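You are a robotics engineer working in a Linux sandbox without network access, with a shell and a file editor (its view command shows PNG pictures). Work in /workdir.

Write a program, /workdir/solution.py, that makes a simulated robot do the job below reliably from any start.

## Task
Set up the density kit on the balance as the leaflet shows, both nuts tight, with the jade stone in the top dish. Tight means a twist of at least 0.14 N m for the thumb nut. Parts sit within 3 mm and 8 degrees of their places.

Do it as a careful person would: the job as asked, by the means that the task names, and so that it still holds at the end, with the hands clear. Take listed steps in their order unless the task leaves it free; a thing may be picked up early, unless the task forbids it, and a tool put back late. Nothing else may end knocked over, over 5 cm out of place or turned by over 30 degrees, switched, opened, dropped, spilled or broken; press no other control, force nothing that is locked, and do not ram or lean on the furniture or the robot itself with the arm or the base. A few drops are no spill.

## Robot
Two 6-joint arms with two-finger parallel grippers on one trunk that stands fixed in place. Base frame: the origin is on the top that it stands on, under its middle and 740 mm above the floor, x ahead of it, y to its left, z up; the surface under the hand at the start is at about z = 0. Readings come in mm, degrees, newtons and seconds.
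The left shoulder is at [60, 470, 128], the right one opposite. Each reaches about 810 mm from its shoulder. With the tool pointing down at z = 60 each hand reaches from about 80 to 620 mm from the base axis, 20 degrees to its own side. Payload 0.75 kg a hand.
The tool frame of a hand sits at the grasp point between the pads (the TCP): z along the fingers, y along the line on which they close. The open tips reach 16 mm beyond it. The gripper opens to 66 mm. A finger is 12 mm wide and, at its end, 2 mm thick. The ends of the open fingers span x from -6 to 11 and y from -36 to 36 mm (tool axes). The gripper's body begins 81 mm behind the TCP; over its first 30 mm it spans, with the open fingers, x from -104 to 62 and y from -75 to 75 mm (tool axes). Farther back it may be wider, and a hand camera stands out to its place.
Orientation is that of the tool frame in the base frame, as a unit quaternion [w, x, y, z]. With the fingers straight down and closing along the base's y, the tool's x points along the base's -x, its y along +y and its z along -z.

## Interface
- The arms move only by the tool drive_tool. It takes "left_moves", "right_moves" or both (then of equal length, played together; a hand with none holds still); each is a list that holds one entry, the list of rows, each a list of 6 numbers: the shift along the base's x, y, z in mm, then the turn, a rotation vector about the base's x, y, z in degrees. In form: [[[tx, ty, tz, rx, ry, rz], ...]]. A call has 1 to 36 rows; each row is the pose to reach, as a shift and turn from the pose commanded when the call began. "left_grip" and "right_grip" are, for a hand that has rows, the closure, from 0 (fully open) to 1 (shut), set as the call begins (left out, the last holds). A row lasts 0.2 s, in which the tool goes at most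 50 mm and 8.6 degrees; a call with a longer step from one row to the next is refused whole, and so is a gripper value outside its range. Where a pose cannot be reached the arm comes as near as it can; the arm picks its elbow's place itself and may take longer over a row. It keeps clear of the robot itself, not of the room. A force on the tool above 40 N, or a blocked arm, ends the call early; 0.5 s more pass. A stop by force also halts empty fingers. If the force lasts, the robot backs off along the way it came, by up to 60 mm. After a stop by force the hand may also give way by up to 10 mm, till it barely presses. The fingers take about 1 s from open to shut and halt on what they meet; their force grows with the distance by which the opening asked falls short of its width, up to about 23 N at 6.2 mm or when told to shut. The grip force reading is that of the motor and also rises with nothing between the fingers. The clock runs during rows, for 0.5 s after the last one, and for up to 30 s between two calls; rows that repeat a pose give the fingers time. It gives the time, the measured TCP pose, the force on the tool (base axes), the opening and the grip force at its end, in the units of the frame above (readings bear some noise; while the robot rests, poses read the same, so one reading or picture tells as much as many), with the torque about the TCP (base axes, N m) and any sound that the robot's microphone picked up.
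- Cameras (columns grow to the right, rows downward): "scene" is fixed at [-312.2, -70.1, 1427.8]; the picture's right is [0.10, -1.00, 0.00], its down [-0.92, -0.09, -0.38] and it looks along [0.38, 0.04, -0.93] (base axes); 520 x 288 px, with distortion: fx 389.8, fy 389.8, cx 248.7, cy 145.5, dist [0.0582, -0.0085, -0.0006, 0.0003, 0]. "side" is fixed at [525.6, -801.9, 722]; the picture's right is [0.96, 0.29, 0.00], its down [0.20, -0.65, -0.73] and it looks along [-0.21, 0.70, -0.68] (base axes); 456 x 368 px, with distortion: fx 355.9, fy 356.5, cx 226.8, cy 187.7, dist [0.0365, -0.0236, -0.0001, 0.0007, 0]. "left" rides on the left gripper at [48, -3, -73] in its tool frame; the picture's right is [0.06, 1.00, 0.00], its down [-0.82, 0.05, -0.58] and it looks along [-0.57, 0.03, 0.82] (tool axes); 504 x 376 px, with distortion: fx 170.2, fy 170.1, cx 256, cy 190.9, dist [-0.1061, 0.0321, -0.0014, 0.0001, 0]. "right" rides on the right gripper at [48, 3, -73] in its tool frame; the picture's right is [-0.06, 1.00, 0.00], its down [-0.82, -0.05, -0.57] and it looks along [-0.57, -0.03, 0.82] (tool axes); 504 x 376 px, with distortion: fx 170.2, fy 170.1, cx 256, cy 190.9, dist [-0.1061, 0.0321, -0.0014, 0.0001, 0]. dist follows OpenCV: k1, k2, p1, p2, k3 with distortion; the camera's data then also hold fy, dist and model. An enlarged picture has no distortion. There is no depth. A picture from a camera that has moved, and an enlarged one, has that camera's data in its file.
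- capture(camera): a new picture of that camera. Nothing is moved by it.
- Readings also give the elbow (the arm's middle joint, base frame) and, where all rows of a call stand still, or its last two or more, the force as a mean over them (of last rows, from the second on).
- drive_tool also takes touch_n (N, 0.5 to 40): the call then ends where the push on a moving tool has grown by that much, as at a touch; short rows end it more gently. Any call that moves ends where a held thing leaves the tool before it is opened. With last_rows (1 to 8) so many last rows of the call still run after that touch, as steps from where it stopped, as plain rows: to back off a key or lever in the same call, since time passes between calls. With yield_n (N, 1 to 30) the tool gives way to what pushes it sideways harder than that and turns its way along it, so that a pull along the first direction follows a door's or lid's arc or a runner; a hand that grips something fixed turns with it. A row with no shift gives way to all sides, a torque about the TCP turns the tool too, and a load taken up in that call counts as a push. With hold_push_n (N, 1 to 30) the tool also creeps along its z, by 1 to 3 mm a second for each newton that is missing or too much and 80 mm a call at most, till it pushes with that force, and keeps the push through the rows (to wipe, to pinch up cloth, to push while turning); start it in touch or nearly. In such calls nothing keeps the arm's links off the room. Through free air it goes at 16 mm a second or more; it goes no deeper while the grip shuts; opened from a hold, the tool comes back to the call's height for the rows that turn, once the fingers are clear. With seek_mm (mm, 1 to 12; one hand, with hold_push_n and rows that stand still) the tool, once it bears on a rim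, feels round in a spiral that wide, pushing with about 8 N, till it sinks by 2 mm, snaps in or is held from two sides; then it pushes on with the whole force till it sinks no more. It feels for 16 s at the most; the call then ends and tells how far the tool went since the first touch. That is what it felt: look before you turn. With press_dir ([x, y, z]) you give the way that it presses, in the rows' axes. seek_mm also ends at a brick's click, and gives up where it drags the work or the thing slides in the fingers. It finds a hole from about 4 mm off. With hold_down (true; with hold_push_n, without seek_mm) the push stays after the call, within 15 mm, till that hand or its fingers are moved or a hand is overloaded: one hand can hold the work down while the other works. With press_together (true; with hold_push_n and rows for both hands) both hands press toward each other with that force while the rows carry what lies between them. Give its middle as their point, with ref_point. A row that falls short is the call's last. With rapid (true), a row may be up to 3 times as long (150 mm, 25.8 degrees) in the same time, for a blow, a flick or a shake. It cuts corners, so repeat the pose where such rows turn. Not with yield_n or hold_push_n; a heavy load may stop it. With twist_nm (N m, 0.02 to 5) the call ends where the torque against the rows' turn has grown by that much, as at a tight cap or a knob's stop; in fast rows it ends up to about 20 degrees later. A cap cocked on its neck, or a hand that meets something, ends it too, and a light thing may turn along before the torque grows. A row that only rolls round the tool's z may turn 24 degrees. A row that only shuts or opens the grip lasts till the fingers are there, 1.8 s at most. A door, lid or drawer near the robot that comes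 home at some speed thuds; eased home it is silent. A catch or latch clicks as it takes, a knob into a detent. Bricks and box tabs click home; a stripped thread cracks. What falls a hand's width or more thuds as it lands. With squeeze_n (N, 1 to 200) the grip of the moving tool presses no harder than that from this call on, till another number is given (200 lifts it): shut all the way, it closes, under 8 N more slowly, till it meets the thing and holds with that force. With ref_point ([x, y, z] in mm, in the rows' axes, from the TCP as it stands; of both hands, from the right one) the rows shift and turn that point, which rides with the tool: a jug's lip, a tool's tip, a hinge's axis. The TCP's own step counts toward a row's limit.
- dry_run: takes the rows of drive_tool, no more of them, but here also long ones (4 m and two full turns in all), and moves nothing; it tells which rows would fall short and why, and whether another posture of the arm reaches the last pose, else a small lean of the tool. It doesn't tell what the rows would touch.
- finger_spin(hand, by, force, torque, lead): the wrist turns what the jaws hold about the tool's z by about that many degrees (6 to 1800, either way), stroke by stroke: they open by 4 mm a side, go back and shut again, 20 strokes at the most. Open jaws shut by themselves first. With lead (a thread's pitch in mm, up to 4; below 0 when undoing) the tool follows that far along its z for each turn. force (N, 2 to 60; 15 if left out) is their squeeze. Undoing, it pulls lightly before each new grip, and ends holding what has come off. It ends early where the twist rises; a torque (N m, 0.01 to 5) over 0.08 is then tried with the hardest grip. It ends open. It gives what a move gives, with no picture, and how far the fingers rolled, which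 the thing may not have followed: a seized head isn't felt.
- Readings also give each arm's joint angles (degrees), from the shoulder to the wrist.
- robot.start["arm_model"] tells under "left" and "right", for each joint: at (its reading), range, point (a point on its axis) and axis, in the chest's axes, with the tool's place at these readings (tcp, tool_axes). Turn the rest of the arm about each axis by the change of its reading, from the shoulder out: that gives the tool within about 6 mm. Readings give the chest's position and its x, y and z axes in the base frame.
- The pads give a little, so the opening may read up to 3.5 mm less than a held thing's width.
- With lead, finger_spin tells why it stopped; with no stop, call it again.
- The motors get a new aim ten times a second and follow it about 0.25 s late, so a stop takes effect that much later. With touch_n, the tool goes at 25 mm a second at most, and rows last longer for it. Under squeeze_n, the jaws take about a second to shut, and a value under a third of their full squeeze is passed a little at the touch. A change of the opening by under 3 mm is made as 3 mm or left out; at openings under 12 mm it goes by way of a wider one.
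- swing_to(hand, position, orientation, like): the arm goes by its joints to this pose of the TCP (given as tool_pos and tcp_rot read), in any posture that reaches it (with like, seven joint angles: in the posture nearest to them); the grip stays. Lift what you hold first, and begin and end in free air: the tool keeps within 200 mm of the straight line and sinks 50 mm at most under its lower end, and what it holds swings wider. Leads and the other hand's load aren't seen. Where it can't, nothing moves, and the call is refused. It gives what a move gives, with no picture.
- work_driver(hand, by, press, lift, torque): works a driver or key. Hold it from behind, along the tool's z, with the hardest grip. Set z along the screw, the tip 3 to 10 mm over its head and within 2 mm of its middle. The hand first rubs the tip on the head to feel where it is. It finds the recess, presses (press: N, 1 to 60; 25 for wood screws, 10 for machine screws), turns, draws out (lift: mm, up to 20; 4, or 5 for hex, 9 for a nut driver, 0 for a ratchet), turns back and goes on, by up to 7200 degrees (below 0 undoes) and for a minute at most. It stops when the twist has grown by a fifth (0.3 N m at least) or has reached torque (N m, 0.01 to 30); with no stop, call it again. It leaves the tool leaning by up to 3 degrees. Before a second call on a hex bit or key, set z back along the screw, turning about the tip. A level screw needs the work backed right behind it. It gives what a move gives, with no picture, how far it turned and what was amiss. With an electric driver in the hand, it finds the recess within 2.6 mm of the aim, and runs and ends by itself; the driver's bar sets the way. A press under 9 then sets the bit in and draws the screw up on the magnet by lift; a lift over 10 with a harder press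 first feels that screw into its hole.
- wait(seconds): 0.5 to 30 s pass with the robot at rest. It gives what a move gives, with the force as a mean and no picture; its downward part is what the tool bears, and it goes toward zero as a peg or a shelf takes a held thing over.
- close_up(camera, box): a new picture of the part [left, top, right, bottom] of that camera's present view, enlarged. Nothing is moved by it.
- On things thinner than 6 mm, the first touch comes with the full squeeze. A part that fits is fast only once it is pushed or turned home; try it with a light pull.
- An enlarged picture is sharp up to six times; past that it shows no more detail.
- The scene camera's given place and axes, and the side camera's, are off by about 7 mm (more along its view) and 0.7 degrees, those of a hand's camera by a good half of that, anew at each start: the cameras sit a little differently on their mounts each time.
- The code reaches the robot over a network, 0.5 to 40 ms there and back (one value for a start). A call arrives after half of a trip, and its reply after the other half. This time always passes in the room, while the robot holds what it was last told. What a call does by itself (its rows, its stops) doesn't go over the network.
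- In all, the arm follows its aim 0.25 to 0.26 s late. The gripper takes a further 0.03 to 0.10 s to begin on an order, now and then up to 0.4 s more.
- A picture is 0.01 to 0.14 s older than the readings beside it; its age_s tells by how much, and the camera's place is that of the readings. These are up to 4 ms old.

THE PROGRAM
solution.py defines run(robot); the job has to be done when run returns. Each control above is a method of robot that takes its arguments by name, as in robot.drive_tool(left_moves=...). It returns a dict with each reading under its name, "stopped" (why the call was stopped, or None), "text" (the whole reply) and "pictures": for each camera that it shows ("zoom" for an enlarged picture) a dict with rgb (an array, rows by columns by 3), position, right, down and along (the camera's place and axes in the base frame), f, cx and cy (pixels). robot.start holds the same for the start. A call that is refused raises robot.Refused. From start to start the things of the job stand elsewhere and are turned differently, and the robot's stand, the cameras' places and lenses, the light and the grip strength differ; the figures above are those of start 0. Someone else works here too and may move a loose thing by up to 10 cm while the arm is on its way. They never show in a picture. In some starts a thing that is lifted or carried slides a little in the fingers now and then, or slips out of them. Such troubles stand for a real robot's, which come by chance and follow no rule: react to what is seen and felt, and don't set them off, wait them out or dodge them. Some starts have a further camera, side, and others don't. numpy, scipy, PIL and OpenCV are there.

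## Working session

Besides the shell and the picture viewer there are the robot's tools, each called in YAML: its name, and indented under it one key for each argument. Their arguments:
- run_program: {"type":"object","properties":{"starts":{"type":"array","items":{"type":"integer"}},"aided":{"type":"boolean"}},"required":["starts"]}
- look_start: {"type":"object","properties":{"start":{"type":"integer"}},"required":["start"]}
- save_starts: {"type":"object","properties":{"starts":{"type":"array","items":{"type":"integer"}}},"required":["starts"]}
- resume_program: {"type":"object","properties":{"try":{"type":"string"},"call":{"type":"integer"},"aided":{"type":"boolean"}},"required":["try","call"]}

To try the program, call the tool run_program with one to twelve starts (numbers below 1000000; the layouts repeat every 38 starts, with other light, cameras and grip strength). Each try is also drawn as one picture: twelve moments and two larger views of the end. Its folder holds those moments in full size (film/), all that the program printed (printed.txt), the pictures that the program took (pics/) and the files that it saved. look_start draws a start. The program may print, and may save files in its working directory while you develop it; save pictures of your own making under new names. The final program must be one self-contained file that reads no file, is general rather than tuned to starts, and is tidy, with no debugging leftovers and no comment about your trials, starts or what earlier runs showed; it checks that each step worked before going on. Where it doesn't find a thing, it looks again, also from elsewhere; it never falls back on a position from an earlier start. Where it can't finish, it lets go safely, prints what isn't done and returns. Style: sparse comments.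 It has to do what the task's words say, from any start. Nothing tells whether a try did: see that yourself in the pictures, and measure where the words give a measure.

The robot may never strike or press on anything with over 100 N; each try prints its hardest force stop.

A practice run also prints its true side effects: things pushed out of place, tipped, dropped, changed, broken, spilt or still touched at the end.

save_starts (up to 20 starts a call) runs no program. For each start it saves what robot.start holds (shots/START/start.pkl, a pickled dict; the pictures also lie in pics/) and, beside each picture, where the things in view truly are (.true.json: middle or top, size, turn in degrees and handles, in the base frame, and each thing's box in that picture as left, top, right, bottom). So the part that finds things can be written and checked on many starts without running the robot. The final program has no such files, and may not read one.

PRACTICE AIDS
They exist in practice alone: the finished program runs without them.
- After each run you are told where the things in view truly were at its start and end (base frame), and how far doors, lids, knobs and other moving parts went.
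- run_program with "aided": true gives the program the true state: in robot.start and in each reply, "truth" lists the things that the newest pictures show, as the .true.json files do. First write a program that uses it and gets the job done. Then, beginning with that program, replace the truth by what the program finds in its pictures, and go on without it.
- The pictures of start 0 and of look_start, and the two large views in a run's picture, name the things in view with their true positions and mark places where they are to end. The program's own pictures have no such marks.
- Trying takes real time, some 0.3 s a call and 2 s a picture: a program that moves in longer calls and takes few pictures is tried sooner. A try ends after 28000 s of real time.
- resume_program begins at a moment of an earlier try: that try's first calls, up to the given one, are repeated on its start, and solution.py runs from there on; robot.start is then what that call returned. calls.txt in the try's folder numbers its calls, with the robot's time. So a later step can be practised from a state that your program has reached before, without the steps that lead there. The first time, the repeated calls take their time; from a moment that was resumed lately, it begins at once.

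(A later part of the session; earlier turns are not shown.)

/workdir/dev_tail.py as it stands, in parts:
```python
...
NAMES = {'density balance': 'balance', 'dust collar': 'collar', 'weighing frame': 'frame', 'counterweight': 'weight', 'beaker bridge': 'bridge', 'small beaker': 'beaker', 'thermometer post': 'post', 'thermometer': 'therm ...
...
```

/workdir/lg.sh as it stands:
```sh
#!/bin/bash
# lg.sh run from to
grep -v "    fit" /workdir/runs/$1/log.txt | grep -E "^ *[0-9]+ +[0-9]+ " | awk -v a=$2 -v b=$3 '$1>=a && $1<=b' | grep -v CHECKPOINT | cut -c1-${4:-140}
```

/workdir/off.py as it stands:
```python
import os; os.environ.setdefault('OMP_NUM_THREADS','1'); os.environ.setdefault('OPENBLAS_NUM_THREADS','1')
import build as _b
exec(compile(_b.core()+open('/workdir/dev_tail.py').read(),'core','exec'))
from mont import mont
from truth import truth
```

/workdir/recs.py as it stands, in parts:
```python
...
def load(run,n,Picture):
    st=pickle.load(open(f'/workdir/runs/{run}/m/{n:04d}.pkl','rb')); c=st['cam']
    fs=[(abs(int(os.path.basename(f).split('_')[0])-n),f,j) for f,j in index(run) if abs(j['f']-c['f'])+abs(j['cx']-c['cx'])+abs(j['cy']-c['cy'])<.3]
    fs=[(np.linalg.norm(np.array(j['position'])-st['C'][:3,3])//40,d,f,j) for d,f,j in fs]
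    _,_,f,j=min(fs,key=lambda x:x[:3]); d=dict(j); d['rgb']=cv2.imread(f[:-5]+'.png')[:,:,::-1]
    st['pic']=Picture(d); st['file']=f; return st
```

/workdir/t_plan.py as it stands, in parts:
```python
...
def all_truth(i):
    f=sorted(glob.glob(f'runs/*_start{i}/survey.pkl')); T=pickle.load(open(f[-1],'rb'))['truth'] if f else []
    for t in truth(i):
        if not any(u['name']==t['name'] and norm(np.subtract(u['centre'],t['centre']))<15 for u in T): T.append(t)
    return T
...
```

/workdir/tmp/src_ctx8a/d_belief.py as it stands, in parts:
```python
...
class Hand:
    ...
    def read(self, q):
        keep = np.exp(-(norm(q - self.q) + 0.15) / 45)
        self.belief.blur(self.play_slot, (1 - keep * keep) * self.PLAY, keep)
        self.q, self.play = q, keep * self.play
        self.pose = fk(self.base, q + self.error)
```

```bash
cd /workdir && for r in 5 16; do echo == $r; grep -E "FOUND|searched|look_down" runs/015_start$r/log.txt | cut -c1-150; done; for r in 0 1 2 6 7 9 10 11 12 18; do echo -n "$r: "; grep -E "FOUND post" runs/015_start$r/log.txt | cut -c1-100 | head -2; done
```

```text
== 5
  14    25   FOUND balance scene 0.76 [278. -41.   0.] yaw 17
  14    32   FOUND holder scene 0.74 [ 389. -288.   -0.] yaw -81
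  14    32   FOUND leaflet scene 0.66 [527. -14.  -0.] yaw -91
  14    54   FOUND bar scene 0.84 [364. 374.   0.] yaw 54
  14    54   FOUND bridge scene 0.73 [289. 124.   0.] yaw 76
  14    54   FOUND frame scene 0.71 [472. 112.   0.] yaw 79
  14    54   FOUND beaker scene 0.68 [192. 252.   0.] yaw -0
  14    65   FOUND collar scene 0.87 [ 117. -334.    0.] yaw 0
  14    65   FOUND jade scene 0.86 [156.  93.  -0.] yaw 0
  14    65   FOUND weight scene 0.77 [ 329. -492.   -0.] yaw 0
  14    65   FOUND nut scene 0.76 [ 209. -294.   -0.] yaw 0
  14    65   FOUND nut scene 0.76 [ 115. -219.   -0.] yaw 0
  14    65   FOUND weight scene 0.75 [454. -83.  -0.] yaw 0
  14    65   FOUND dish scene 0.64 [ 310. -269.   -0.] yaw -0
  14    65 searched scene missing ['post']
  50   159 searched scene missing ['post']
  50   159 look_down left [400  80]
  56   177   FOUND post left 0.51 [616. 198.   4.] yaw -89
  56   177 searched left missing []
 180   474 look_down right [465. -77.]
 187   485   FOUND weight right 0.74 [ 432. -117.   -0.] yaw 0
 187   485 searched right missing []
 193   504 look_down right [ 432. -117.]
 200   519   FOUND weight right 0.72 [ 499. -118.   -0.] yaw 0
 200   519 searched right missing []
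== 16
  14    25   FOUND balance scene 0.73 [ 189. -184.   -0.] yaw 178
  14    36   FOUND holder scene 0.73 [ 388. -321.   -0.] yaw -84
  14    36   FOUND leaflet scene 0.68 [454. -59.   0.] yaw -88
  14    55   FOUND bar scene 0.79 [183. 328.  -0.] yaw 14
  14    55   FOUND beaker scene 0.69 [309.  44.  -0.] yaw 0
  14    55   FOUND frame scene 0.67 [397.  92.  -0.] yaw 95
  14    55   FOUND bridge scene 0.52 [168.   2.  -0.] yaw 78
  14    73   FOUND collar scene 0.82 [ 387. -101.   -0.] yaw -0
  14    73   FOUND weight scene 0.77 [  10. -229.   -0.] yaw -0
  14    73   FOUND weight scene 0.73 [ 360. -164.   -0.] yaw -0
  14    73   FOUND dish scene 0.57 [ 345. -448.   -0.] yaw 0
  14    73   FOUND post scene 0.57 [ 519. -271.    4.] yaw -96
  14    73   FOUND nut scene 0.56 [ 235. -459.    0.] yaw 0
  14    73 searched scene missing ['nut', 'jade']
  49   162 searched scene missing ['nut', 'jade']
  49   162 look_down left [400  80]
  55   172 searched left missing ['nut', 'jade']
  67   179 searched scene missing ['nut', 'jade']
  67   179 look_down right [400 -80]
  74   193 searched right missing ['nut', 'jade']
  86   200 searched scene missing ['nut', 'jade']
  86   200 look_down left [150  90]
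  95   214   FOUND jade left 0.72 [147. 123.  -0.] yaw -0
  95   214 searched left missing ['nut']
  95   214 look_down right [150 -90]
 104   227 searched right missing ['nut']
 104   227 look_down left [430 330]
 113   241 searched left missing ['nut']
 113   241 look_down right [ 430 -330]
 122   252 searched right missing ['nut']
 122   252 look_down left [190 300]
 129   263 searched left missing ['nut']
 129   263 look_down right [ 190 -300]
 136   275 searched right missing ['nut']
0:   11    65   FOUND post scene 0.69 [ 288. -290.    4.] yaw 14
1:   14    27   FOUND post scene 0.77 [ 282. -219.    4.] yaw -86
2:   22    88   FOUND post scene 0.63 [428. -72.   4.] yaw 4
6:   14    47   FOUND post scene 0.78 [ 319. -287.    4.] yaw -64
7:   18    93   FOUND post scene 0.71 [ 327. -487.    4.] yaw 3
9:   11    42   FOUND post scene 0.64 [152. -52.   4.] yaw 113
10:   18    85   FOUND post scene 0.68 [ 332. -330.    4.] yaw -31
11:   18    70   FOUND post scene 0.74 [ 186. -263.    4.] yaw 174
12:   22    72   FOUND post scene 0.66 [ 510. -156.    4.] yaw 171
18:   14    57   FOUND post scene 0.76 [407.  -5.   4.] yaw -91
```

```bash
cd /workdir && cat t_det.py; ls runs/015_start5/pics | head -40; python3 - <<'E'
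import pickle
L=pickle.load(open('/workdir/runs/015_start12/calls.pkl','rb'))
for n,name,k,r in L:
    if 53<=n<=60 and name=='drive_tool': print(n,r['text'][:700].replace('\n',' | '),'\n')
E
```

```text
from svy import *
import time
def true_list(S):
    out=[]
    for t in S['truth']:
        n=NAMES[t['name']]; c=np.array(t['centre'],float)
        if not any(m==n and norm(c-d)<15 for m,d,_ in out): out.append((n,c,t))
    return out
class Mock:
    Refused=KeyError
    def __init__(s,start): s.start=start
for i in map(int,sys.argv[1:]):
    S=survey(i); TR=true_list(S); t0=time.time(); job=Job(Mock(S['start'])); G=S['groups'][0]
    for a,(_,q,w) in zip(job.arms,G['wide']['hands']): a.hand.read(q)
    job.eyes.mosaic=lambda o,a:Picture(stitch(G['tiles']))
    W={}; ad=job.eyes.adopt; ALL=[]; sp=job.eyes.spot
    def adopt(t,f,o): W[t]=f.worth; ad(t,f,o)
    def spot(*a): r=list(sp(*a)); ALL.extend(r); return r
    job.eyes.adopt=adopt; job.eyes.spot=spot
    job.eyes.search(job.eyes,TABLE)
    txt=''; cen=lambda s,T:apply(T,(s.skin()[1]+s.skin()[2])/2)
    for t in job.things:
        if t.name in STORED: continue
        if not t.found: txt+=' MISS-'+t.name; continue
        d=min([norm((cen(t.shape,t.pose)-c)[:2]) for n,c,_ in TR if n==t.name],default=-1)
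        txt+=' %s %.2f%s'%(t.name[:3],W[t],'/BAD%.0f'%d if d>45 else '')
    false=[(round(f.worth,2),f.name) for f in ALL if f.name!='leaflet' and min(norm((cen(KINDS[f.name].shape,f.T)-c)[:2]) for n,c,_ in TR)>60]
    lf=job.the('leaflet'); tl=[t for n,c,t in TR if n=='leaflet']
    print(i,'%.0fs'%(time.time()-t0),txt,'| false',max(false,default=''),'leaf',(diff(lf.pose,truth_pose(tl[0]))[[0,1,5]].round(0) if tl else lf.pose[:2,3].round(0)),flush=True)
    pickle.dump([(t.name,t.pose) for t in job.things if t.found],open(f'tmp/found{i}.pkl','wb'))
000_left.json
000_left.png
000_right.json
000_right.png
000_scene.json
000_scene.png
000_side.json
000_side.png
003_zoom.json
003_zoom.png
004_zoom.json
004_zoom.png
005_zoom.json
005_zoom.png
007_zoom.json
007_zoom.png
008_zoom.json
008_zoom.png
009_zoom.json
009_zoom.png
010_zoom.json
010_zoom.png
011_zoom.json
011_zoom.png
012_zoom.json
012_zoom.png
013_zoom.json
013_zoom.png
014_zoom.json
014_zoom.png
015_zoom.json
015_zoom.png
018_left.json
018_left.png
020_left.json
020_left.png
023_zoom.json
023_zoom.png
027_zoom.json
027_zoom.png
53 clock: 83.5 | left_tool_pos: [276.8, 465.6, 296.1] | left_tcp_rot: [-0.007, -0.024, 1.0, -0.005] | left_force: [1.2, -0.6, 0.8] | left_torque: [0.01, -0.07, -0.02] | left_grip_width: 66.1 | left_finger_force: 0.1 | left_joint angles: [0.5, -24.9, 0.0, 101.3, 0.7, 104.4, 3.4] | left_elbow: [-12.0, 471.1, 424.9] | right_tool_pos: [85.1, 26.0, 27.6] | right_tcp_rot: [-0.12, 0.92, -0.306, -0.213] | right_force: [-0.4, 1.1, 2.6] | right_torque: [-0.17, 0.07, 0.1] | right_grip_width: 58.0 | right_finger_force: 0.1 | right_joint angles: [78.2, 26.3, 0.0, 97.6, 33.5, 43.9, -86.9] | right_elbow: [97.9, -288.2, 370.9] | right hand out of reach, approached as far as the arm can: row 3 (row 3: the arm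 would meet the robot's body; short  

55 clock: 84.9 | left_tool_pos: [276.7, 465.6, 296.2] | left_tcp_rot: [-0.007, -0.024, 1.0, -0.005] | left_force: [1.5, 0.1, 0.5] | left_torque: [-0.02, -0.04, -0.05] | left_grip_width: 66.1 | left_finger_force: 0.0 | left_joint angles: [0.5, -24.9, 0.0, 101.3, 0.7, 104.4, 3.4] | left_elbow: [-12.0, 471.1, 424.9] | right_tool_pos: [85.1, 26.0, 21.7] | right_tcp_rot: [-0.119, 0.92, -0.305, -0.213] | right_force: [0.5, 0.9, 2.7] | right_torque: [-0.16, 0.09, 0.11] | right_grip_width: 58.0 | right_finger_force: 0.1 | right_joint angles: [78.2, 26.9, 0.0, 97.8, 34.1, 43.2, -87.8] | right_elbow: [99.1, -284.9, 369.0] | right hand out of reach, approached as far as the arm can: row 4 (row 4: the arm would meet the robot's body; short 

56 clock: 86.2 | left_tool_pos: [276.5, 465.6, 296.4] | left_tcp_rot: [-0.007, -0.024, 1.0, -0.005] | left_force: [1.5, -0.7, -0.1] | left_torque: [0.05, -0.05, 0.02] | left_grip_width: 66.1 | left_finger_force: 0.0 | left_joint angles: [0.5, -24.9, 0.0, 101.3, 0.7, 104.4, 3.4] | left_elbow: [-12.0, 471.1, 424.9] | right_tool_pos: [85.0, 27.2, 22.7] | right_tcp_rot: [-0.12, 0.918, -0.31, -0.217] | right_force: [-0.2, 0.8, -0.4] | right_torque: [-0.04, -0.07, 0.01] | right_grip_width: 58.0 | right_finger_force: 0.1 | right_joint angles: [78.1, 26.9, 0.0, 97.7, 34.7, 43.2, -87.7] | right_elbow: [99.1, -284.9, 369.0] | right hand out of reach, approached as far as the arm can: row 4 (row 4: the arm would meet the robot's body; sho 

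57 clock: 87.9 | left_tool_pos: [276.5, 465.6, 296.4] | left_tcp_rot: [-0.007, -0.024, 1.0, -0.005] | left_force: [1.8, -0.6, 0.5] | left_torque: [0.02, -0.05, -0.01] | left_grip_width: 66.1 | left_finger_force: 0.1 | left_joint angles: [0.5, -24.9, 0.0, 101.3, 0.7, 104.4, 3.4] | left_elbow: [-12.0, 471.1, 424.9] | right_tool_pos: [86.7, 26.3, 24.2] | right_tcp_rot: [-0.124, 0.918, -0.312, -0.214] | right_force: [1.5, 3.0, 1.0] | right_torque: [-0.12, 0.04, 0.08] | right_grip_width: 58.0 | right_finger_force: 0.1 | right_joint angles: [78.1, 26.5, 0.0, 98.2, 34.3, 42.7, -87.5] | right_elbow: [99.1, -287.2, 370.0] | right hand out of reach, approached as far as the arm can: row 6 (row 6: the arm would meet the robot's body; shor 

58 clock: 89.2 | left_tool_pos: [276.4, 465.6, 296.5] | left_tcp_rot: [-0.007, -0.024, 1.0, -0.005] | left_force: [2.4, -0.7, 0.8] | left_torque: [0.01, 0.0, 0.01] | left_grip_width: 66.1 | left_finger_force: 0.1 | left_joint angles: [0.5, -24.9, 0.0, 101.3, 0.7, 104.5, 3.4] | left_elbow: [-12.0, 471.1, 424.9] | right_tool_pos: [86.6, 25.9, 24.6] | right_tcp_rot: [-0.123, 0.919, -0.307, -0.214] | right_force: [0.2, 3.7, -0.2] | right_torque: [-0.16, 0.07, 0.1] | right_grip_width: 58.0 | right_finger_force: 0.1 | right_joint angles: [78.0, 26.5, 0.0, 98.1, 34.5, 43.1, -88.2] | right_elbow: [99.1, -287.2, 370.0] | right hand out of reach, approached as far as the arm can: row 4 (row 4: the arm would meet the robot's body; short b 

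59 clock: 90.6 | left_tool_pos: [276.4, 465.6, 296.5] | left_tcp_rot: [-0.007, -0.025, 1.0, -0.005] | left_force: [1.7, -0.5, -0.6] | left_torque: [0.01, -0.02, 0.02] | left_grip_width: 66.1 | left_finger_force: 0.0 | left_joint angles: [0.5, -24.9, 0.0, 101.3, 0.7, 104.5, 3.4] | left_elbow: [-12.0, 471.1, 424.9] | right_tool_pos: [86.4, 29.6, 29.1] | right_tcp_rot: [-0.126, 0.918, -0.306, -0.219] | right_force: [-0.2, 3.0, 1.1] | right_torque: [-0.1, 0.0, 0.04] | right_grip_width: 58.0 | right_finger_force: 0.0 | right_joint angles: [77.9, 26.5, 0.0, 97.3, 35.0, 43.5, -88.5] | right_elbow: [99.1, -287.2, 370.0] | right hand out of reach, approached as far as the arm can: row 4 (row 4: the arm would meet the robot's body; short 

60 clock: 91.9 | left_tool_pos: [276.3, 465.7, 296.5] | left_tcp_rot: [-0.007, -0.025, 1.0, -0.005] | left_force: [1.8, -0.4, 0.9] | left_torque: [0.02, -0.01, 0.0] | left_grip_width: 66.1 | left_finger_force: 0.0 | left_joint angles: [0.5, -24.9, 0.0, 101.3, 0.7, 104.5, 3.4] | left_elbow: [-12.0, 471.1, 424.9] | right_tool_pos: [85.6, 28.3, 27.5] | right_tcp_rot: [-0.123, 0.918, -0.309, -0.216] | right_force: [1.3, 2.9, 1.1] | right_torque: [-0.09, 0.09, 0.08] | right_grip_width: 58.0 | right_finger_force: 0.1 | right_joint angles: [78.1, 26.5, 0.0, 97.5, 34.3, 43.4, -87.4] | right_elbow: [98.0, -287.1, 370.0] | right hand out of reach, approached as far as the arm can: row 4 (row 4: the arm would meet the robot's body; short  
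```

```bash
cd /workdir && cat truth.py svy.py | head -60; python3 - <<'E'
exec(open('t_plan.py').read().split("if __name__")[0])
for i in (5,16):
    print(i,[(NAMES[t['name']],np.round(t['centre'][:2]).tolist(),round(t['yaw'])) for t in all_truth(i)])
allp={}
for i in range(20):
    for t in all_truth(i): allp.setdefault(NAMES[t['name']],[]).append(t['centre'][:2])
for k,v in allp.items(): v=np.array(v); print(k,len(v),v.min(0).round(),v.max(0).round())
E
```

```text
import json,glob
def truth(i):
    T={}
    for f in glob.glob(f'/workdir/shots/{i}/pics/*.true.json'):
        for t in json.load(open(f))['things']:
            T[(t['name'],tuple(t['centre']))]=t
    return list(T.values())
from off import *
import glob
def survey(i):
    f=(glob.glob(f'/workdir/runs/012_start{i}/survey.pkl')+glob.glob(f'/workdir/runs/011_start{i}/survey.pkl'))[0]
    S=pickle.load(open(f,'rb')); S['start']=pickle.load(open(f.replace('survey','start'),'rb'))
    for s in S['shots']: s['data']['rgb']=cv2.imdecode(s['data']['rgb'],1)
    groups=[]
    for s in S['shots']:
        if not s['zoom']: groups.append(dict(wide=s,tiles=[]))
        else: groups[-1]['tiles'].append(s['data'])
    S['groups']=groups
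    return S
def stitch(tiles):
    f=tiles[0]['f']; h,w=tiles[0]['rgb'].shape[:2]
    low=np.min([(-np.array([t['cx'],t['cy']]))*f/t['f'] for t in tiles],0); high=np.max([(np.array([w,h])-[t['cx'],t['cy']])*f/t['f'] for t in tiles],0)
    size=tuple(int(a) for a in high-low); total,weight=0,1e-6
    ramp=np.outer(*[np.minimum(np.arange(n)+1,n-np.arange(n)) for n in (h,w)]).astype(np.float32)[...,None]
    for t in tiles:
        k=f/t['f']; M=np.array([[k,0,-low[0]-k*t['cx']],[0,k,-low[1]-k*t['cy']]])
        part=cv2.warpAffine(np.dstack([t['rgb']*ramp,ramp]),M,size); total=total+part[...,:3]; weight=weight+part[...,3:]
    return dict(tiles[0],rgb=(total/weight).astype(np.uint8),cx=-low[0],cy=-low[1])
if __name__=='__main__':
    ims=[]
    for i,g in ((6,0),(16,0),(6,1),(16,4)):
        S=survey(i); G=S['groups'][g]; print(i,len(G['tiles']),sorted({t['f'] for t in G['tiles']}),G['wide']['data']['f'])
        im=stitch(G['tiles'])['rgb'][:,:,::-1]; print(im.shape); ims.append(cv2.resize(im,(900,int(900*im.shape[0]/im.shape[1])),interpolation=cv2.INTER_AREA))
    mont(ims,'tmp/a.png',2,1)
5 [('balance', [284.0, -59.0], 17), ('collar', [119.0, -329.0], 25), ('frame', [474.0, 112.0], -102), ('weight', [455.0, -81.0], -131), ('weight', [328.0, -487.0], -120), ('bridge', [292.0, 124.0], -104), ('beaker', [196.0, 252.0], -156), ('post', [485.0, -380.0], 91), ('thermometer', [382.0, -281.0], -82), ('bar', [368.0, 373.0], -126), ('hanger', [391.0, -338.0], -82), ('dish', [311.0, -266.0], 92), ('jade', [160.0, 96.0], -47), ('nut', [117.0, -215.0], 172), ('nut', [210.0, -289.0], 49), ('holder', [389.0, -285.0], -82)]
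16 [('balance', [186.0, -160.0], 178), ('collar', [388.0, -96.0], 133), ('frame', [398.0, 98.0], -84), ('weight', [12.0, -225.0], 33), ('weight', [361.0, -159.0], -164), ('bridge', [169.0, 8.0], -102), ('beaker', [311.0, 50.0], -124), ('post', [521.0, -361.0], 55), ('thermometer', [380.0, -312.0], -84), ('bar', [182.0, 334.0], -165), ('hanger', [386.0, -369.0], -84), ('dish', [346.0, -442.0], -119), ('jade', [146.0, 116.0], -53), ('nut', [463.0, -417.0], -11), ('nut', [237.0, -454.0], 153), ('holder', [387.0, -316.0], -84)]
balance 20 [ 181. -160.] [403.  54.]
collar 20 [  53. -449.] [567. 103.]
frame 20 [332.  98.] [474. 323.]
weight 40 [  12. -487.] [520. 106.]
bridge 20 [  48. -111.] [441. 361.]
beaker 20 [  48. -131.] [463. 379.]
post 20 [ 138. -467.] [521. 104.]
thermometer 20 [ 337. -348.] [ 457. -173.]
bar 20 [128. 120.] [392. 443.]
hanger 20 [ 327. -405.] [ 449. -229.]
dish 20 [  62. -483.] [543. -58.]
jade 20 [102.   8.] [525. 468.]
nut 40 [  28. -479.] [528.  71.]
holder 20 [ 343. -352.] [ 463. -179.]
leaflet 10 [560. -93.] [625.  18.]
```

```bash
cd /workdir && grep -l "left the tool\|leaves\|left the" runs/*/log.txt | head -20; for r in $(grep -l "STOPPED" runs/01[345]*/log.txt); do echo $r; grep -B2 -A3 "STOPPED" $r | grep -v "    fit" | cut -c1-170 | head -24; done
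```

```text
runs/011_start18/log.txt
runs/011_start4/log.txt
runs/012_start10/log.txt
runs/014_start0/log.txt
runs/014_start13/log.txt
runs/014_start3/log.txt
runs/014_start8/log.txt
runs/015_start5/log.txt
runs/015_start9/log.txt
runs/013_start0/log.txt
  18    92    drift [ 0.   0.1 -0.2  0.   0.   0. ]
  20   100    after aim-meas [-3.34 -3.61 11.01  1.09 -1.92 -0.19]
  21   101 STOPPED stopped in row 3 (right hand): the force on the tool changed by as much as was asked; the commanded pose now lies on the row's line, as far along as th
  21   101 down touch True went [ 0.7   0.   -2.    0.13 -0.06  0.06] lead way [-2.89 -6.24 20.04  2.18 -1.51  0.02] lead 0 [-1.64 -2.06 12.5   1.48 -0.98  0.05] old offs
  22   103    drift [0.  0.1 0.3 0.  0.  0. ]
  24   109    after aim-meas [-2.49 -2.56  9.06  1.2  -0.68  0.15]
  25   111 STOPPED stopped in row 1 (right hand): the force on the tool changed by as much as was asked; the commanded pose now lies on the row's line, as far along as th
  25   111 up touch True went [-0.   -1.2   0.8  -0.13 -1.67 -0.08] lead way [-2.66 -1.85  9.31  1.12 -0.83  0.18] lead 0 [-1.6  -2.1  12.38  1.47 -0.97  0.05] old offset
  26   112    drift [ 1.2   0.1  -1.4  -0.12 -0.44 -0.22]
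  28   118    after aim-meas [-3.59 -3.11  8.71  0.8   0.07  0.36]
--
  44   167    drift [-0.1 -0.1 -0.1  0.   0.   0. ]
  46   174    after aim-meas [-2.55  0.7  -4.75 -0.55  0.04  0.41]
  47   176 STOPPED stopped in row 3 (right hand): the force on the tool changed by as much as was asked; the commanded pose now lies on the row's line, as far along as th
  47   176 down touch True went [-0.1  -1.2  -1.4   0.13  0.04  0.06] lead way [-1.81 -1.06 -0.6   0.14 -0.02  0.04] lead 0 [-1.15 -0.13  2.48  0.27 -0.44  0.06] old offs
  48   177    drift [0.1 0.1 0.4 0.  0.  0. ]
  50   183    after aim-meas [-2.95 -1.4   0.6   0.48 -0.23  0.19]
  51   184 STOPPED stopped in row 2 (right hand): the force on the tool changed by as much as was asked; the commanded pose now lies on the row's line, as far along as th
  51   184 up touch True went [ 0.9   3.3  -6.4  -1.23  0.31  0.4 ] lead way [ 1.01  1.67 -1.86 -0.17  0.19  0.07] lead 0 [-1.16 -0.18  2.6   0.29 -0.45  0.06] old offset
  52   186    drift [ 0.  -0.1 -0.1  0.   0.   0. ]
  54   191    after aim-meas [-1.95  0.15  1.4   0.3  -0.4   0.31]
--
  70   244    drift [0.  0.1 0.  0.  0.  0. ]
  72   250    after aim-meas [-4.83 -4.11 19.97  1.83 -0.76  0.62]
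runs/014_start0/log.txt
  99   508 close_on [-0.67  0.86  0.29 -0.18 -0.08 -0.08]
 100   511 close_on> width 22.8
 101   515 STOPPED stopped in row 7 (left hand): the held thing left the tool; the commanded pose is now the measured one
 101   515 TROUBLE Trouble('the left arm was stopped: stopped in row 7 (left hand): the held thing left the tool; the commanded pose is now the measured one') slide<draw_
 101   515 lose weight
 103   520 CHECKPOINT 2_103 call 103
runs/014_start13/log.txt
 581  2320 settle> True [-0.11 -0.45  0.49 -0.03 -0.39 -0.07]
 583  2371 STOPPED stopped in row 28 (right hand): the torque grew by the amount asked; the commanded pose is now the measured one
 583  2371 swivel> 0..140 went 140 twist -0.01 w 20.9 F [1.7, 3.9, 4.3] stopped in row 28 (right hand): the torque grew by the amount asked; the commanded pose is
 584  2383 swivel> 0..5 went 2 twist 0.08 w 20.9 F [-5.0, -12.5, -7.1] 
 585  2392 swivel> 5..10 went -0 twist 0.07 w 20.9 F [4.7, 11.7, 3.7] 
--
 728  3963 settle> True [ 0.23  0.39  0.16 -0.21 -0.32 -0.48]
 730  3974 STOPPED stopped in row 3 (right hand): the torque grew by the amount asked; the commanded pose is now the measured one
 730  3974 swivel> 0..140 went 0 twist -0.01 w 20.7 F [-7.3, -7.7, -3.9] stopped in row 3 (right hand): the torque grew by the amount asked; the commanded pose is 
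 731  3981 swivel> 0..5 went 4 twist 0.23 w 20.7 F [9.4, 9.4, 1.4] 
 732  3989 swivel> 5..10 went 5 twist 0.20 w 20.7 F [10.2, 9.2, 1.8] 
--
 758  4129 insert right nut q [  52.   20.   65.   -1.   94. -123.]
 759  4138 STOPPED stopped in row 7 (right hand): the held thing left the tool; the commanded pose is now the measured one
 759  4138 TROUBLE Trouble('the right arm was stopped: stopped in row 7 (right hand): the held thing left the tool; the commanded pose is now the measured one') go<insert
 759  4138 lose nut
 761  4144 CHECKPOINT 10_761 call 761
runs/014_start3/log.txt
 479  2136 settle> True [ 0.46  0.24 -0.09 -0.15 -0.17 -0.12]
 482  2188 STOPPED stopped in row 3 (right hand): the torque grew by the amount asked; the commanded pose is now the measured one
 482  2188 swivel> 0..295 went 150 twist -0.08 w 20.4 F [1.6, 2.7, 3.7] stopped in row 3 (right hand): the torque grew by the amount asked; the commanded pose is 
 483  2196 swivel> 0..5 went 3 twist 0.31 w 20.4 F [0.2, -1.5, -0.2] 
 484  2206 swivel> 5..10 went 6 twist 0.28 w 20.7 F [6.5, 11.2, 2.4] 
--
 649  3547 settle> True [-0.43  0.8   0.61  0.28  0.05 -0.03]
 651  3586 STOPPED stopped in row 12 (right hand): the held thing left the tool; the commanded pose is now the measured one
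 651  3586 swivel> 0..165 went 67 twist 0.04 w 0.0 F [0.5, -1.6, 2.3] stopped in row 12 (right hand): the held thing left the tool; the commanded pose is now th
 654  3619 swivel> 67..0 went 292 twist -0.03 w 35.9 F [-9.1, -8.5, -5.8] 
runs/014_start4/log.txt
 562  2435 settle> True [ 0.07 -0.85 -0.49  0.06  0.01 -0.36]
 565  2474 STOPPED stopped in row 6 (right hand): the torque grew by the amount asked; the commanded pose is now the measured one
 565  2474 swivel> 0..285 went 179 twist -0.11 w 20.8 F [-2.6, -5.3, 0.2] stopped in row 6 (right hand): the torque grew by the amount asked; the commanded pose is 
 566  2480 swivel> 0..5 went 4 twist 0.12 w 20.6 F [3.3, 6.2, -1.7] 
 567  2486 swivel> 5..10 went 5 twist 0.10 w 20.5 F [5.8, 8.1, 0.3] 
--
 713  3909 settle> True [ 0.89 -0.38 -0.98 -0.46 -0.08 -0.1 ]
 715  3939 STOPPED stopped in row 17 (right hand): the torque grew by the amount asked; the commanded pose is now the measured one
 715  3939 swivel> 0..135 went 70 twist 0.01 w 20.5 F [2.7, 4.1, 3.3] stopped in row 17 (right hand): the torque grew by the amount asked; the commanded pose is
 716  3950 swivel> 0..5 went 4 twist 0.19 w 20.6 F [-4.5, -7.8, -0.4] 
 717  3962 swivel> 5..10 went 5 twist 0.18 w 20.8 F [-3.9, -6.4, -0.3] 
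runs/014_start8/log.txt
 570  1863 close_on [ 0.02  0.43  0.47 -0.04 -0.09 -0.02]
 571  1866 close_on> width 20.6
 572  1878 STOPPED stopped in row 8 (right hand): the torque grew by the amount asked; the commanded pose is now the measured one
 572  1878 swivel> 0..285 went 31 twist -0.05 w 20.6 F [1.0, 2.0, 3.8] stopped in row 8 (right hand): the torque grew by the amount asked; the commanded pose is 
 573  1884 swivel> 0..5 went 4 twist 0.05 w 20.6 F [-3.8, -3.8, -0.1] 
 574  1889 swivel> 5..10 went 5 twist 0.04 w 20.6 F [-4.1, -5.6, -0.9] 
--
 638  2409 settle> True [-0.37 -0.37 -0.51 -0.17 -0.01 -0.06]
 641  2469 STOPPED stopped in row 13 (right hand): the held thing left the tool; the commanded pose is now the measured one
 641  2469 swivel> 0..285 went 235 twist -0.04 w 0.0 F [0.9, 0.2, 0.9] stopped in row 13 (right hand): the held thing left the tool; the commanded pose is now th
 645  2502 swivel> 235..0 went 125 twist -0.03 w 35.9 F [6.1, 7.3, 2.6] 
--
 831  4108 close_on [ 0.58 -0.49  0.02 -0.07  0.08  0.01]
 832  4113 close_on> width 21.0
 833  4143 STOPPED stopped in row 13 (right hand): the torque grew by the amount asked; the commanded pose is now the measured one
 833  4143 swivel> 0..110 went 56 twist -0.02 w 19.7 F [3.1, 4.2, 1.6] stopped in row 13 (right hand): the torque grew by the amount asked; the commanded pose is
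 834  4152 swivel> 0..5 went 4 twist 0.07 w 19.1 F [-4.3, -4.3, -0.7] 
 835  4160 swivel> 5..10 went 5 twist 0.12 w 18.9 F [-7.5, -6.4, -1.5] 
 836  4173 STOPPED stopped in row 5 (right hand): the held thing left the tool; the commanded pose is now the measured one
 836  4173 swivel> 10..15 went 5 twist 0.01 w 0.0 F [-2.3, -3.6, -3.3] stopped in row 5 (right hand): the held thing left the tool; the commanded pose is now the
 839  4190 swivel> 71..0 went 289 twist 0.00 w 35.9 F [-9.6, -7.2, -6.2] 
runs/015_start5/log.txt
 176   462 close_on [ 0.47  0.73  0.31 -0.12  0.07 -0.35]
 177   464 close_on> width 22.4
 178   470 STOPPED stopped in row 9 (right hand): the held thing left the tool; the commanded pose is now the measured one
 178   470 TROUBLE Trouble('the right arm was stopped: stopped in row 9 (right hand): the held thing left the tool; the commanded pose is now the measured one') slide<dra
 178   470 lose weight
 180   474 CHECKPOINT 3_180 call 180
runs/015_start9/log.txt
 638  3905 close_on [-0.17 -1.09  0.51 -0.06  0.22 -0.13]
 639  3908 close_on> width 28.5
 640  3912 STOPPED stopped in row 6 (right hand): the held thing left the tool; the commanded pose is now the measured one
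 640  3912 TROUBLE Trouble('the right arm was stopped: stopped in row 6 (right hand): the held thing left the tool; the commanded pose is now the measured one') slide<dra
 640  3912 lose hanger
 642  3916 CHECKPOINT 11_642 call 642
```

```bash
cd /workdir && ./lg.sh 015_start5 170 215 150; grep -h "SOUND" runs/01[45]*/log.txt | cut -c1-160 | head; for r in 014_start0 014_start13 015_start5 015_start9; do python3 - $r <<'E'
import pickle,sys,os
f='/workdir/runs/%s/calls.pkl'%sys.argv[1]
if os.path.exists(f):
  L=pickle.load(open(f,'rb'))
  for i,(n,name,k,r) in enumerate(L):
    if r.get('stopped') and 'left the tool' in r['stopped']:
        s='left' if 'left_moves' in k else 'right'
        print(sys.argv[1],n,r['clock'],r[s+'_tool_pos'],L[i-1][3].get(s+'_tool_pos'),L[i-1][3]['clock'],r[s+'_grip_width'],r['text'][-300:].replace('\n','|'))
E
done
```

```text
 173   457 settle> True [ 0.53 -1.32 -1.28 -0.13 -0.16 -0.03]
 176   462 settle> True [-0.73 -0.18 -0.55 -0.07 -0.13  0.34]
 176   462 close_on [ 0.47  0.73  0.31 -0.12  0.07 -0.35]
 177   464 close_on> width 22.4
 178   470 STOPPED stopped in row 9 (right hand): the held thing left the tool; the commanded pose is now the measured one
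 178   470 TROUBLE Trouble('the right arm was stopped: stopped in row 9 (right hand): the held thing left the tool; the commanded pose is now the meas
 178   470 lose weight
 180   474 === STEP (3, 'weight') clock 236.3
 180   474 look_down right [465. -77.]
 187   485   FOUND weight right 0.74 [ 432. -117.   -0.] yaw 0
 187   485 searched right missing []
 187   486 pick right weight tilt 40 q [  29.   46.   67.   39.   82. -117.]
 191   500 lose weight
 191   500 TROUBLE Trouble('the weight is not where it was') still_there<pick<fetch<mount<advance
 193   504 === STEP (3, 'weight') clock 254.9
 193   504 look_down right [ 432. -117.]
 200   519   FOUND weight right 0.72 [ 499. -118.   -0.] yaw 0
 200   519 searched right missing []
 200   520 pick left weight tilt 50 q [-47.  63.  39. -36.  37.  49.]
 206   542 settle> True [ 1.69 -0.26  0.17 -0.25 -0.33 -0.06]
 214   568 settle> False [-1.79 -1.74 -0.63 -0.07  0.01 -0.14]
 214   568 close_on [-0.3  -2.16  1.33  0.12 -0.07  0.07]
 215   570 close_on> width 22.4
014_start0 101 185.9 [461.6, 59.1, 63.3] [461.4, 59.4, 18.3] 183.5 0.0 right_elbow: [-14.0, -457.9, 424.9]|left joints allow a turn about the tool's z of: [90.0, -250.0]|chest position: [0.1, -0.0, 128.0]|chest axes: [[1.0, 0.0, 0.0], [0.0, 1.0, 0.0], [0.0, 0.0, 1.0]]|stopped in row 7 (left hand): the held thing left the tool; the commanded pose is now the measured one
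015_start5 178 233.1 [458.6, -86.4, 65.9] [455.7, -86.7, 20.3] 230.4 0.0 ht_elbow: [237.1, -358.0, 350.9]|right joints allow a turn about the tool's z of: [250.0, -90.0]|chest position: [-0.2, -0.1, 127.8]|chest axes: [[1.0, 0.0, 0.0], [0.0, 1.0, 0.0], [0.0, 0.0, 1.0]]|stopped in row 9 (right hand): the held thing left the tool; the commanded pose is now the measured one
015_start9 640 1211.1 [449.6, -231.2, 176.1] [449.5, -232.5, 138.6] 1209.0 0.0 ht_elbow: [214.9, -435.0, 389.0]|right joints allow a turn about the tool's z of: [280.0, -60.0]|chest position: [-0.2, -0.0, 127.9]|chest axes: [[1.0, 0.0, 0.0], [0.0, 1.0, 0.0], [0.0, 0.0, 1.0]]|stopped in row 6 (right hand): the held thing left the tool; the commanded pose is now the measured oneTraceback (most recent call last):
  File "<stdin>", line 8, in <module>
KeyError: 'clock'
```

```bash
cd /workdir && for r in 0 1 2 6 7 10 11 18; do echo "== $r"; grep -v "    fit" runs/015_start$r/log.txt | awk '/STEP \(13/{f=1} /STEP inspect/{f=0} f' | grep -E "pick|insert|settle|confirm|see_seat|close_on" | tail -7 | cut -c1-150; done; ls runs/015_start0
```

```text
== 0
 666  4080 close_on> width 19.3
 668  4085 insert right jade q [55. -0. 94.  3. 55. -4.]
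 670  4096 see_seat> miss [-0.95 -1.28] h 21.4 yaw -0.0 tilt 0.6 sd [0.5 0.2 0.4] F [4.7, 5.9, 2.7]
 671  4100 see_seat> miss [-1.05 -1.41] h 21.2 yaw -0.0 tilt 0.7 sd [0.4 0.2 0.3] F [4.7, 5.9, 2.7]
 673  4108 see_seat> miss [-0.47 -0.11] h 6.9 yaw -0.0 tilt 0.1 sd [0.4 0.1 0.3] F [3.8, 5.3, 2.2]
 674  4112 settle> True [ 0.13 -0.52 -0.76  0.14 -0.   -0.07]
 678  4126 confirm> jade [-2.8 -0.2 -0.1  0.  -0.  -0. ]
== 1
 726  4196 close_on> width 19.5
 728  4201 insert left jade q [-72.  19.  64.  -2.  76.   6.]
 730  4211 see_seat> miss [-1.5   0.78] h 25.1 yaw -0.0 tilt 0.6 sd [0.4 0.2 0.3] F [-2.6, 9.3, -5.1]
 731  4216 see_seat> miss [-1.34  0.73] h 25.4 yaw -0.0 tilt 1.0 sd [0.3 0.2 0.3] F [-2.6, 9.3, -5.1]
 733  4224 see_seat> miss [0.85 0.32] h 8.0 yaw -0.0 tilt 0.3 sd [0.3 0.1 0.3] F [3.5, -10.6, 4.2]
 734  4229 settle> True [ 0.48 -0.18  0.4  -0.18 -0.23  0.05]
 738  4243 confirm> jade [   1.    -1.    -0.1    0.     0.  -150. ]
== 2
 759  4044 close_on> width 19.3
 761  4049 insert left jade q [-64.  27.  55.   4.  68.  -9.]
 764  4073 see_seat> miss [ 3.28 -0.58] h 23.8 yaw -0.0 tilt 1.4 sd [0.5 0.3 0.4] F [0.8, -2.9, 3.3]
 765  4077 see_seat> miss [ 2.04 -0.01] h 23.9 yaw -0.0 tilt 1.3 sd [0.4 0.2 0.3] F [0.8, -2.9, 3.3]
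 767  4087 see_seat> miss [-0.45 -0.72] h 10.4 yaw -0.0 tilt 0.2 sd [0.4 0.1 0.3] F [5.5, -11.1, 4.9]
 772  4116 settle> True [-0.88  0.73  1.06  0.1  -0.1  -0.06]
 776  4125 confirm> jade [  2.6  -1.4  -0.4   0.    0.  135. ]
== 6
 680  4168 close_on> width 19.2
 682  4172 insert left jade q [-63.  23.  59.  -2.  78.   5.]
 684  4182 see_seat> miss [-1.7   0.77] h 25.9 yaw 0.0 tilt 0.8 sd [0.4 0.2 0.4] F [-4.7, 9.2, -3.1]
 685  4187 see_seat> miss [-1.48  0.5 ] h 26.0 yaw 0.0 tilt 1.1 sd [0.3 0.2 0.3] F [-4.7, 9.2, -3.1]
 687  4195 see_seat> miss [-0.16  0.33] h 8.0 yaw -0.0 tilt 3.5 sd [0.5 0.1 0.3] F [5.6, -10.6, 4.6]
 688  4203 settle> True [-0.12 -0.49  0.76 -0.39  0.08  0.07]
 692  4213 confirm> jade [  -1.6    1.    -0.1    0.     0.  -135. ]
== 7
 747  4322 close_on> width 19.1
 749  4328 insert left jade q [-60.  26.  60.  -2.  53.   2.]
 751  4346 see_seat> miss [ 0.87 -0.96] h 20.5 yaw -0.0 tilt 0.8 sd [0.5 0.2 0.3] F [6.9, -11.8, 4.4]
 752  4351 see_seat> miss [ 1.05 -1.25] h 20.2 yaw -0.0 tilt 1.3 sd [0.4 0.1 0.2] F [6.9, -11.8, 4.4]
 754  4357 see_seat> miss [-0.15  0.99] h 7.5 yaw -0.0 tilt 0.5 sd [0.4 0.1 0.2] F [6.4, -11.5, 3.9]
 755  4362 settle> True [ 0.99  0.1  -0.46 -0.09  0.16  0.24]
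 759  4373 confirm> jade [   4.1    0.6   -0.5   -0.    -0.  -120. ]
== 10
 738  3995 close_on> width 19.6
 740  4000 insert left jade q [-78.  23.  61.  -3.  66.   5.]
 742  4013 see_seat> miss [ 0.21 -0.91] h 24.6 yaw -0.0 tilt 0.4 sd [0.5 0.3 0.4] F [0.8, -2.0, 3.1]
 743  4017 see_seat> miss [-0.05 -1.34] h 23.9 yaw -0.0 tilt 0.9 sd [0.4 0.2 0.3] F [0.8, -2.0, 3.1]
 745  4024 see_seat> miss [0.44 1.94] h 9.5 yaw 0.0 tilt 0.1 sd [0.4 0.1 0.2] F [2.3, -11.2, 4.6]
 748  4039 settle> True [ 0.53 -0.71  1.06 -0.11 -0.18  0.14]
 752  4048 confirm> jade [  -0.1   -2.5   -0.     0.     0.  -150. ]
== 11
 856  4912 close_on> width 19.2
 858  4918 insert left jade q [-58.  20.  63.  -3.  76.   7.]
 860  4932 see_seat> miss [ 0.79 -1.35] h 23.6 yaw -0.0 tilt 1.0 sd [0.4 0.2 0.3] F [6.3, -10.7, 4.7]
 861  4938 see_seat> miss [ 0.87 -1.54] h 23.5 yaw -0.0 tilt 1.7 sd [0.4 0.2 0.3] F [6.3, -10.7, 4.7]
 863  4949 see_seat> miss [0.58 0.17] h 7.2 yaw 0.0 tilt 0.5 sd [0.3 0.1 0.2] F [5.8, -9.8, 4.2]
 864  4957 settle> True [-0.21 -0.15 -0.58  0.   -0.05 -0.09]
 868  4981 confirm> jade [   0.3    3.2   -0.3    0.    -0.  -120. ]
== 18
 673  3877 close_on> width 19.1
 675  3883 insert right jade q [ 62.  -9. 103.  -4.  54.   6.]
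 677  3895 see_seat> miss [ 1.18 -0.06] h 23.3 yaw 0.0 tilt 1.0 sd [0.5 0.2 0.4] F [2.4, 6.1, 3.1]
 678  3899 see_seat> miss [ 1.21 -0.31] h 22.8 yaw 0.0 tilt 1.0 sd [0.4 0.2 0.3] F [2.4, 6.1, 3.1]
 680  3908 see_seat> miss [0.74 0.25] h 7.9 yaw -0.0 tilt 0.3 sd [0.4 0.1 0.3] F [3.6, 5.6, 2.1]
 681  3913 settle> True [-0.83 -0.15 -0.99 -0.18 -0.23 -0.08]
 685  3923 confirm> jade [-2.1 -2.6  0.  -0.   0.  75. ]
calls.pkl
calls.txt
ck_0_34.pkl
ck_10_467.pkl
ck_10_473.pkl
ck_11_1079.pkl
ck_11_1178.pkl
ck_11_596.pkl
ck_11_683.pkl
ck_11_782.pkl
ck_11_881.pkl
ck_11_980.pkl
ck_12_631.pkl
ck_13_657.pkl
ck_14_678.pkl
ck_1_62.pkl
ck_2_88.pkl
ck_3_135.pkl
ck_4_165.pkl
ck_5_191.pkl
ck_6_217.pkl
ck_7_268.pkl
ck_8_323.pkl
ck_9_353.pkl
film
film.png
log.txt
m
pics
printed.txt
solution.py
start.pkl
v
```

```bash
cd /workdir && for r in 0 1 2 6 7 9 10 11 18; do echo "== $r"; grep -v "    fit" runs/015_start$r/log.txt | grep -E "swivel|STEP \((9|10|11)" | awk '/STEP/{if(NR>1)print buf; buf=""; print $0; next} {split($4,a,"\\.\\."); if (a[2]+0>a[1]+0) buf=buf" "$6"/"$8} END{print buf}' | cut -c1-420; done
```

```text
== 0
 353  1501 === STEP (9, 'nut') clock 599.8
 295/0.07 295/0.09 295/0.05 294/0.06 295/0.01 295/0.06 300/0.03 21/-0.00 18/0.02 18/0.02 18/0.05 18/0.08 17/0.22 7/0.17 7/0.12 8/0.03 7/0.16 7/0.20 7/0.17 7/0.09 7/0.08 6/0.26
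 467  2649 === STEP (10, 'nut') clock 860.9

 473  2670 === STEP (10, 'nut') clock 872.6
 285/0.07 285/0.06 285/0.00 285/-0.02 285/0.01 285/0.03 285/-0.02 95/0.06 18/0.05 18/0.04 18/0.06 18/0.12 17/0.22 8/0.17 7/0.06 7/0.08 6/0.21
 596  3804 === STEP (11, 'hanger') clock 1129.4

 683  4142 === STEP (11, 'hanger') clock 1270.8

 782  4271 === STEP (11, 'hanger') clock 1344.5

 881  4413 === STEP (11, 'hanger') clock 1419.5

 980  4557 === STEP (11, 'hanger') clock 1494.4

1079  4696 === STEP (11, 'hanger') clock 1569.0

1178  4848 === STEP (11, 'hanger') clock 1643.9

== 1
 403  1523 === STEP (9, 'nut') clock 628.1
 165/0.06 165/0.04 160/0.08 160/0.05 160/0.00 160/0.10 160/0.03 160/0.03 160/0.04 165/0.04 165/0.06 165/-0.01 146/0.07 18/0.02 1/0.06 18/0.08 18/0.06 17/0.05 18/0.22 7/0.26
 543  2791 === STEP (10, 'nut') clock 923.1
 290/0.00 290/0.02 285/0.00 285/0.00 285/0.02 285/0.04 285/0.02 86/0.01 18/0.05 18/0.06 18/0.03 17/0.11 18/0.16 7/0.11 17/0.34 7/0.29
 656  3899 === STEP (11, 'hanger') clock 1173.2

== 2
 414  1369 === STEP (9, 'nut') clock 583.1
 145/0.02 150/0.01 150/0.06 150/0.05 150/0.05 150/0.07 150/0.10 150/0.12 150/0.03 150/0.10 150/0.06 150/0.02 150/0.10 147/0.04 3/0.07 18/-0.01 18/0.07 18/0.01 18/0.07 17/0.26 7/0.26
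 563  2670 === STEP (10, 'nut') clock 898.1
 295/0.05 295/0.02 295/0.02 295/0.03 295/0.05 295/0.08 295/0.04 25/0.03 18/0.06 18/0.03 18/0.03 17/0.12 17/0.30 7/0.27
 669  3726 === STEP (11, 'hanger') clock 1152.3

== 6
 330  1299 === STEP (9, 'nut') clock 557.8
 134/0.28 135/0.05 134/-0.01 135/0.12 135/0.06 135/-0.03 135/0.01 135/0.08 140/0.01 135/0.08 135/0.01 139/0.16 140/0.02 140/0.01 140/0.05 45/0.14 18/0.08 18/0.03 18/0.06 18/0.11 18/0.27 5/0.30
 461  2805 === STEP (9, 'nut') clock 889.5

 462  2807 === STEP (10, 'nut') clock 889.5
 290/0.03 290/0.05 290/0.02 290/0.03 290/0.05 290/0.02 290/0.00 60/0.05 18/-0.03 18/-0.01 18/0.01 18/0.02 18/0.16 6/0.29 7/0.29
 609  3910 === STEP (11, 'hanger') clock 1148.6

== 7
 401  1473 === STEP (9, 'nut') clock 631.1
 125/-0.09 125/0.03 125/-0.11 125/-0.01 125/0.00 125/0.08 125/0.06 125/-0.01 125/0.06 125/0.02 125/0.02 125/0.01 125/0.06 125/0.09 125/-0.02 125/0.13 90/-0.02 18/0.06 17/0.06 18/0.06 18/0.07 18/0.12 18/0.25 7/0.29
 555  2863 === STEP (10, 'nut') clock 959.6
 290/0.06 290/0.04 290/0.07 290/0.02 290/0.05 289/0.06 290/0.02 61/0.03 18/0.03 18/0.02 18/0.03 18/0.09 18/0.16 6/0.21 7/0.25 7/0.21 7/0.15 7/0.10 7/0.17 7/0.30
 669  3985 === STEP (11, 'hanger') clock 1223.1

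== 9
 369  1383 === STEP (9, 'nut') clock 581.8
 290/0.05 290/0.07 290/0.05 285/0.01 285/0.03 285/0.05 285/0.04 82/0.05 18/0.02 18/0.04 18/0.04 18/0.09 17/0.32 7/0.32
 473  2360 === STEP (10, 'nut') clock 833.7
 105/0.03 110/0.05 110/0.05 110/0.03 110/0.05 110/0.00 110/0.16 110/0.11 110/0.02 110/0.00 110/0.03 110/0.02 110/0.09 110/0.04 109/0.10 110/0.02 110/0.04 110/0.05 109/0.07 18/0.01 18/0.00 18/0.03 18/0.01 18/0.13 17/0.29 2/0.28
 629  3878 === STEP (10, 'nut') clock 1191.5

 630  3881 === STEP (11, 'hanger') clock 1191.5

 642  3916 === STEP (11, 'hanger') clock 1214.3

 750  4029 === STEP (11, 'hanger') clock 1282.7

 858  4145 === STEP (11, 'hanger') clock 1349.0

 966  4249 === STEP (11, 'hanger') clock 1415.3

1074  4375 === STEP (11, 'hanger') clock 1482.1

1182  4498 === STEP (11, 'hanger') clock 1549.0

== 10
 391  1458 === STEP (9, 'nut') clock 636.7
 35/0.04 285/0.03 284/0.02 285/0.05 285/0.04 285/0.04 285/0.03 285/0.04 61/0.05 18/0.05 18/0.06 17/0.05 18/0.16 7/0.17 7/0.12 17/0.26 7/0.30
 543  2570 === STEP (10, 'nut') clock 892.1
 285/0.05 285/0.01 285/0.03 285/0.00 285/0.01 285/-0.01 285/-0.01 95/0.04 18/0.01 18/0.05 18/0.05 18/0.14 18/0.15 7/0.16 6/0.23 7/0.31
 650  3673 === STEP (11, 'hanger') clock 1145.6

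== 11
 465  1689 === STEP (9, 'nut') clock 713.0
 140/0.04 135/0.07 135/0.00 139/0.08 140/0.04 140/0.04 140/0.01 140/0.02 140/0.05 140/0.03 140/0.05 140/0.01 140/0.03 140/-0.00 140/0.03 18/0.00 18/0.02 18/-0.00 18/0.05 17/0.19 7/0.25 7/0.31
 611  2969 === STEP (10, 'nut') clock 1032.8
 100/0.14 100/0.02 100/-0.03 100/0.08 100/0.02 100/0.02 100/-0.06 100/0.03 105/-0.03 105/0.08 100/-0.05 105/0.01 105/0.06 105/0.01 105/0.09 105/0.02 105/0.03 105/0.09 105/0.10 105/0.05 35/0.07 18/0.02 18/0.08 18/0.02 16/0.13 18/0.24 7/0.19 7/0.12 7/0.03 7/0.22
 784  4572 === STEP (11, 'hanger') clock 1432.4

== 18
 355  1438 === STEP (9, 'nut') clock 599.1
 295/0.05 295/0.05 295/0.02 295/0.04 295/0.03 295/0.00 295/0.04 24/0.01 18/0.05 18/0.05 18/0.02 18/0.13 18/0.14 7/0.21 7/0.26
 485  2541 === STEP (10, 'nut') clock 859.3
 285/0.05 285/-0.00 285/0.00 285/0.02 285/0.05 285/0.01 285/0.05 96/0.07 18/0.06 17/0.07 18/0.02 18/0.12 18/0.11 17/0.34 7/0.35
 600  3578 === STEP (11, 'hanger') clock 1102.1
```

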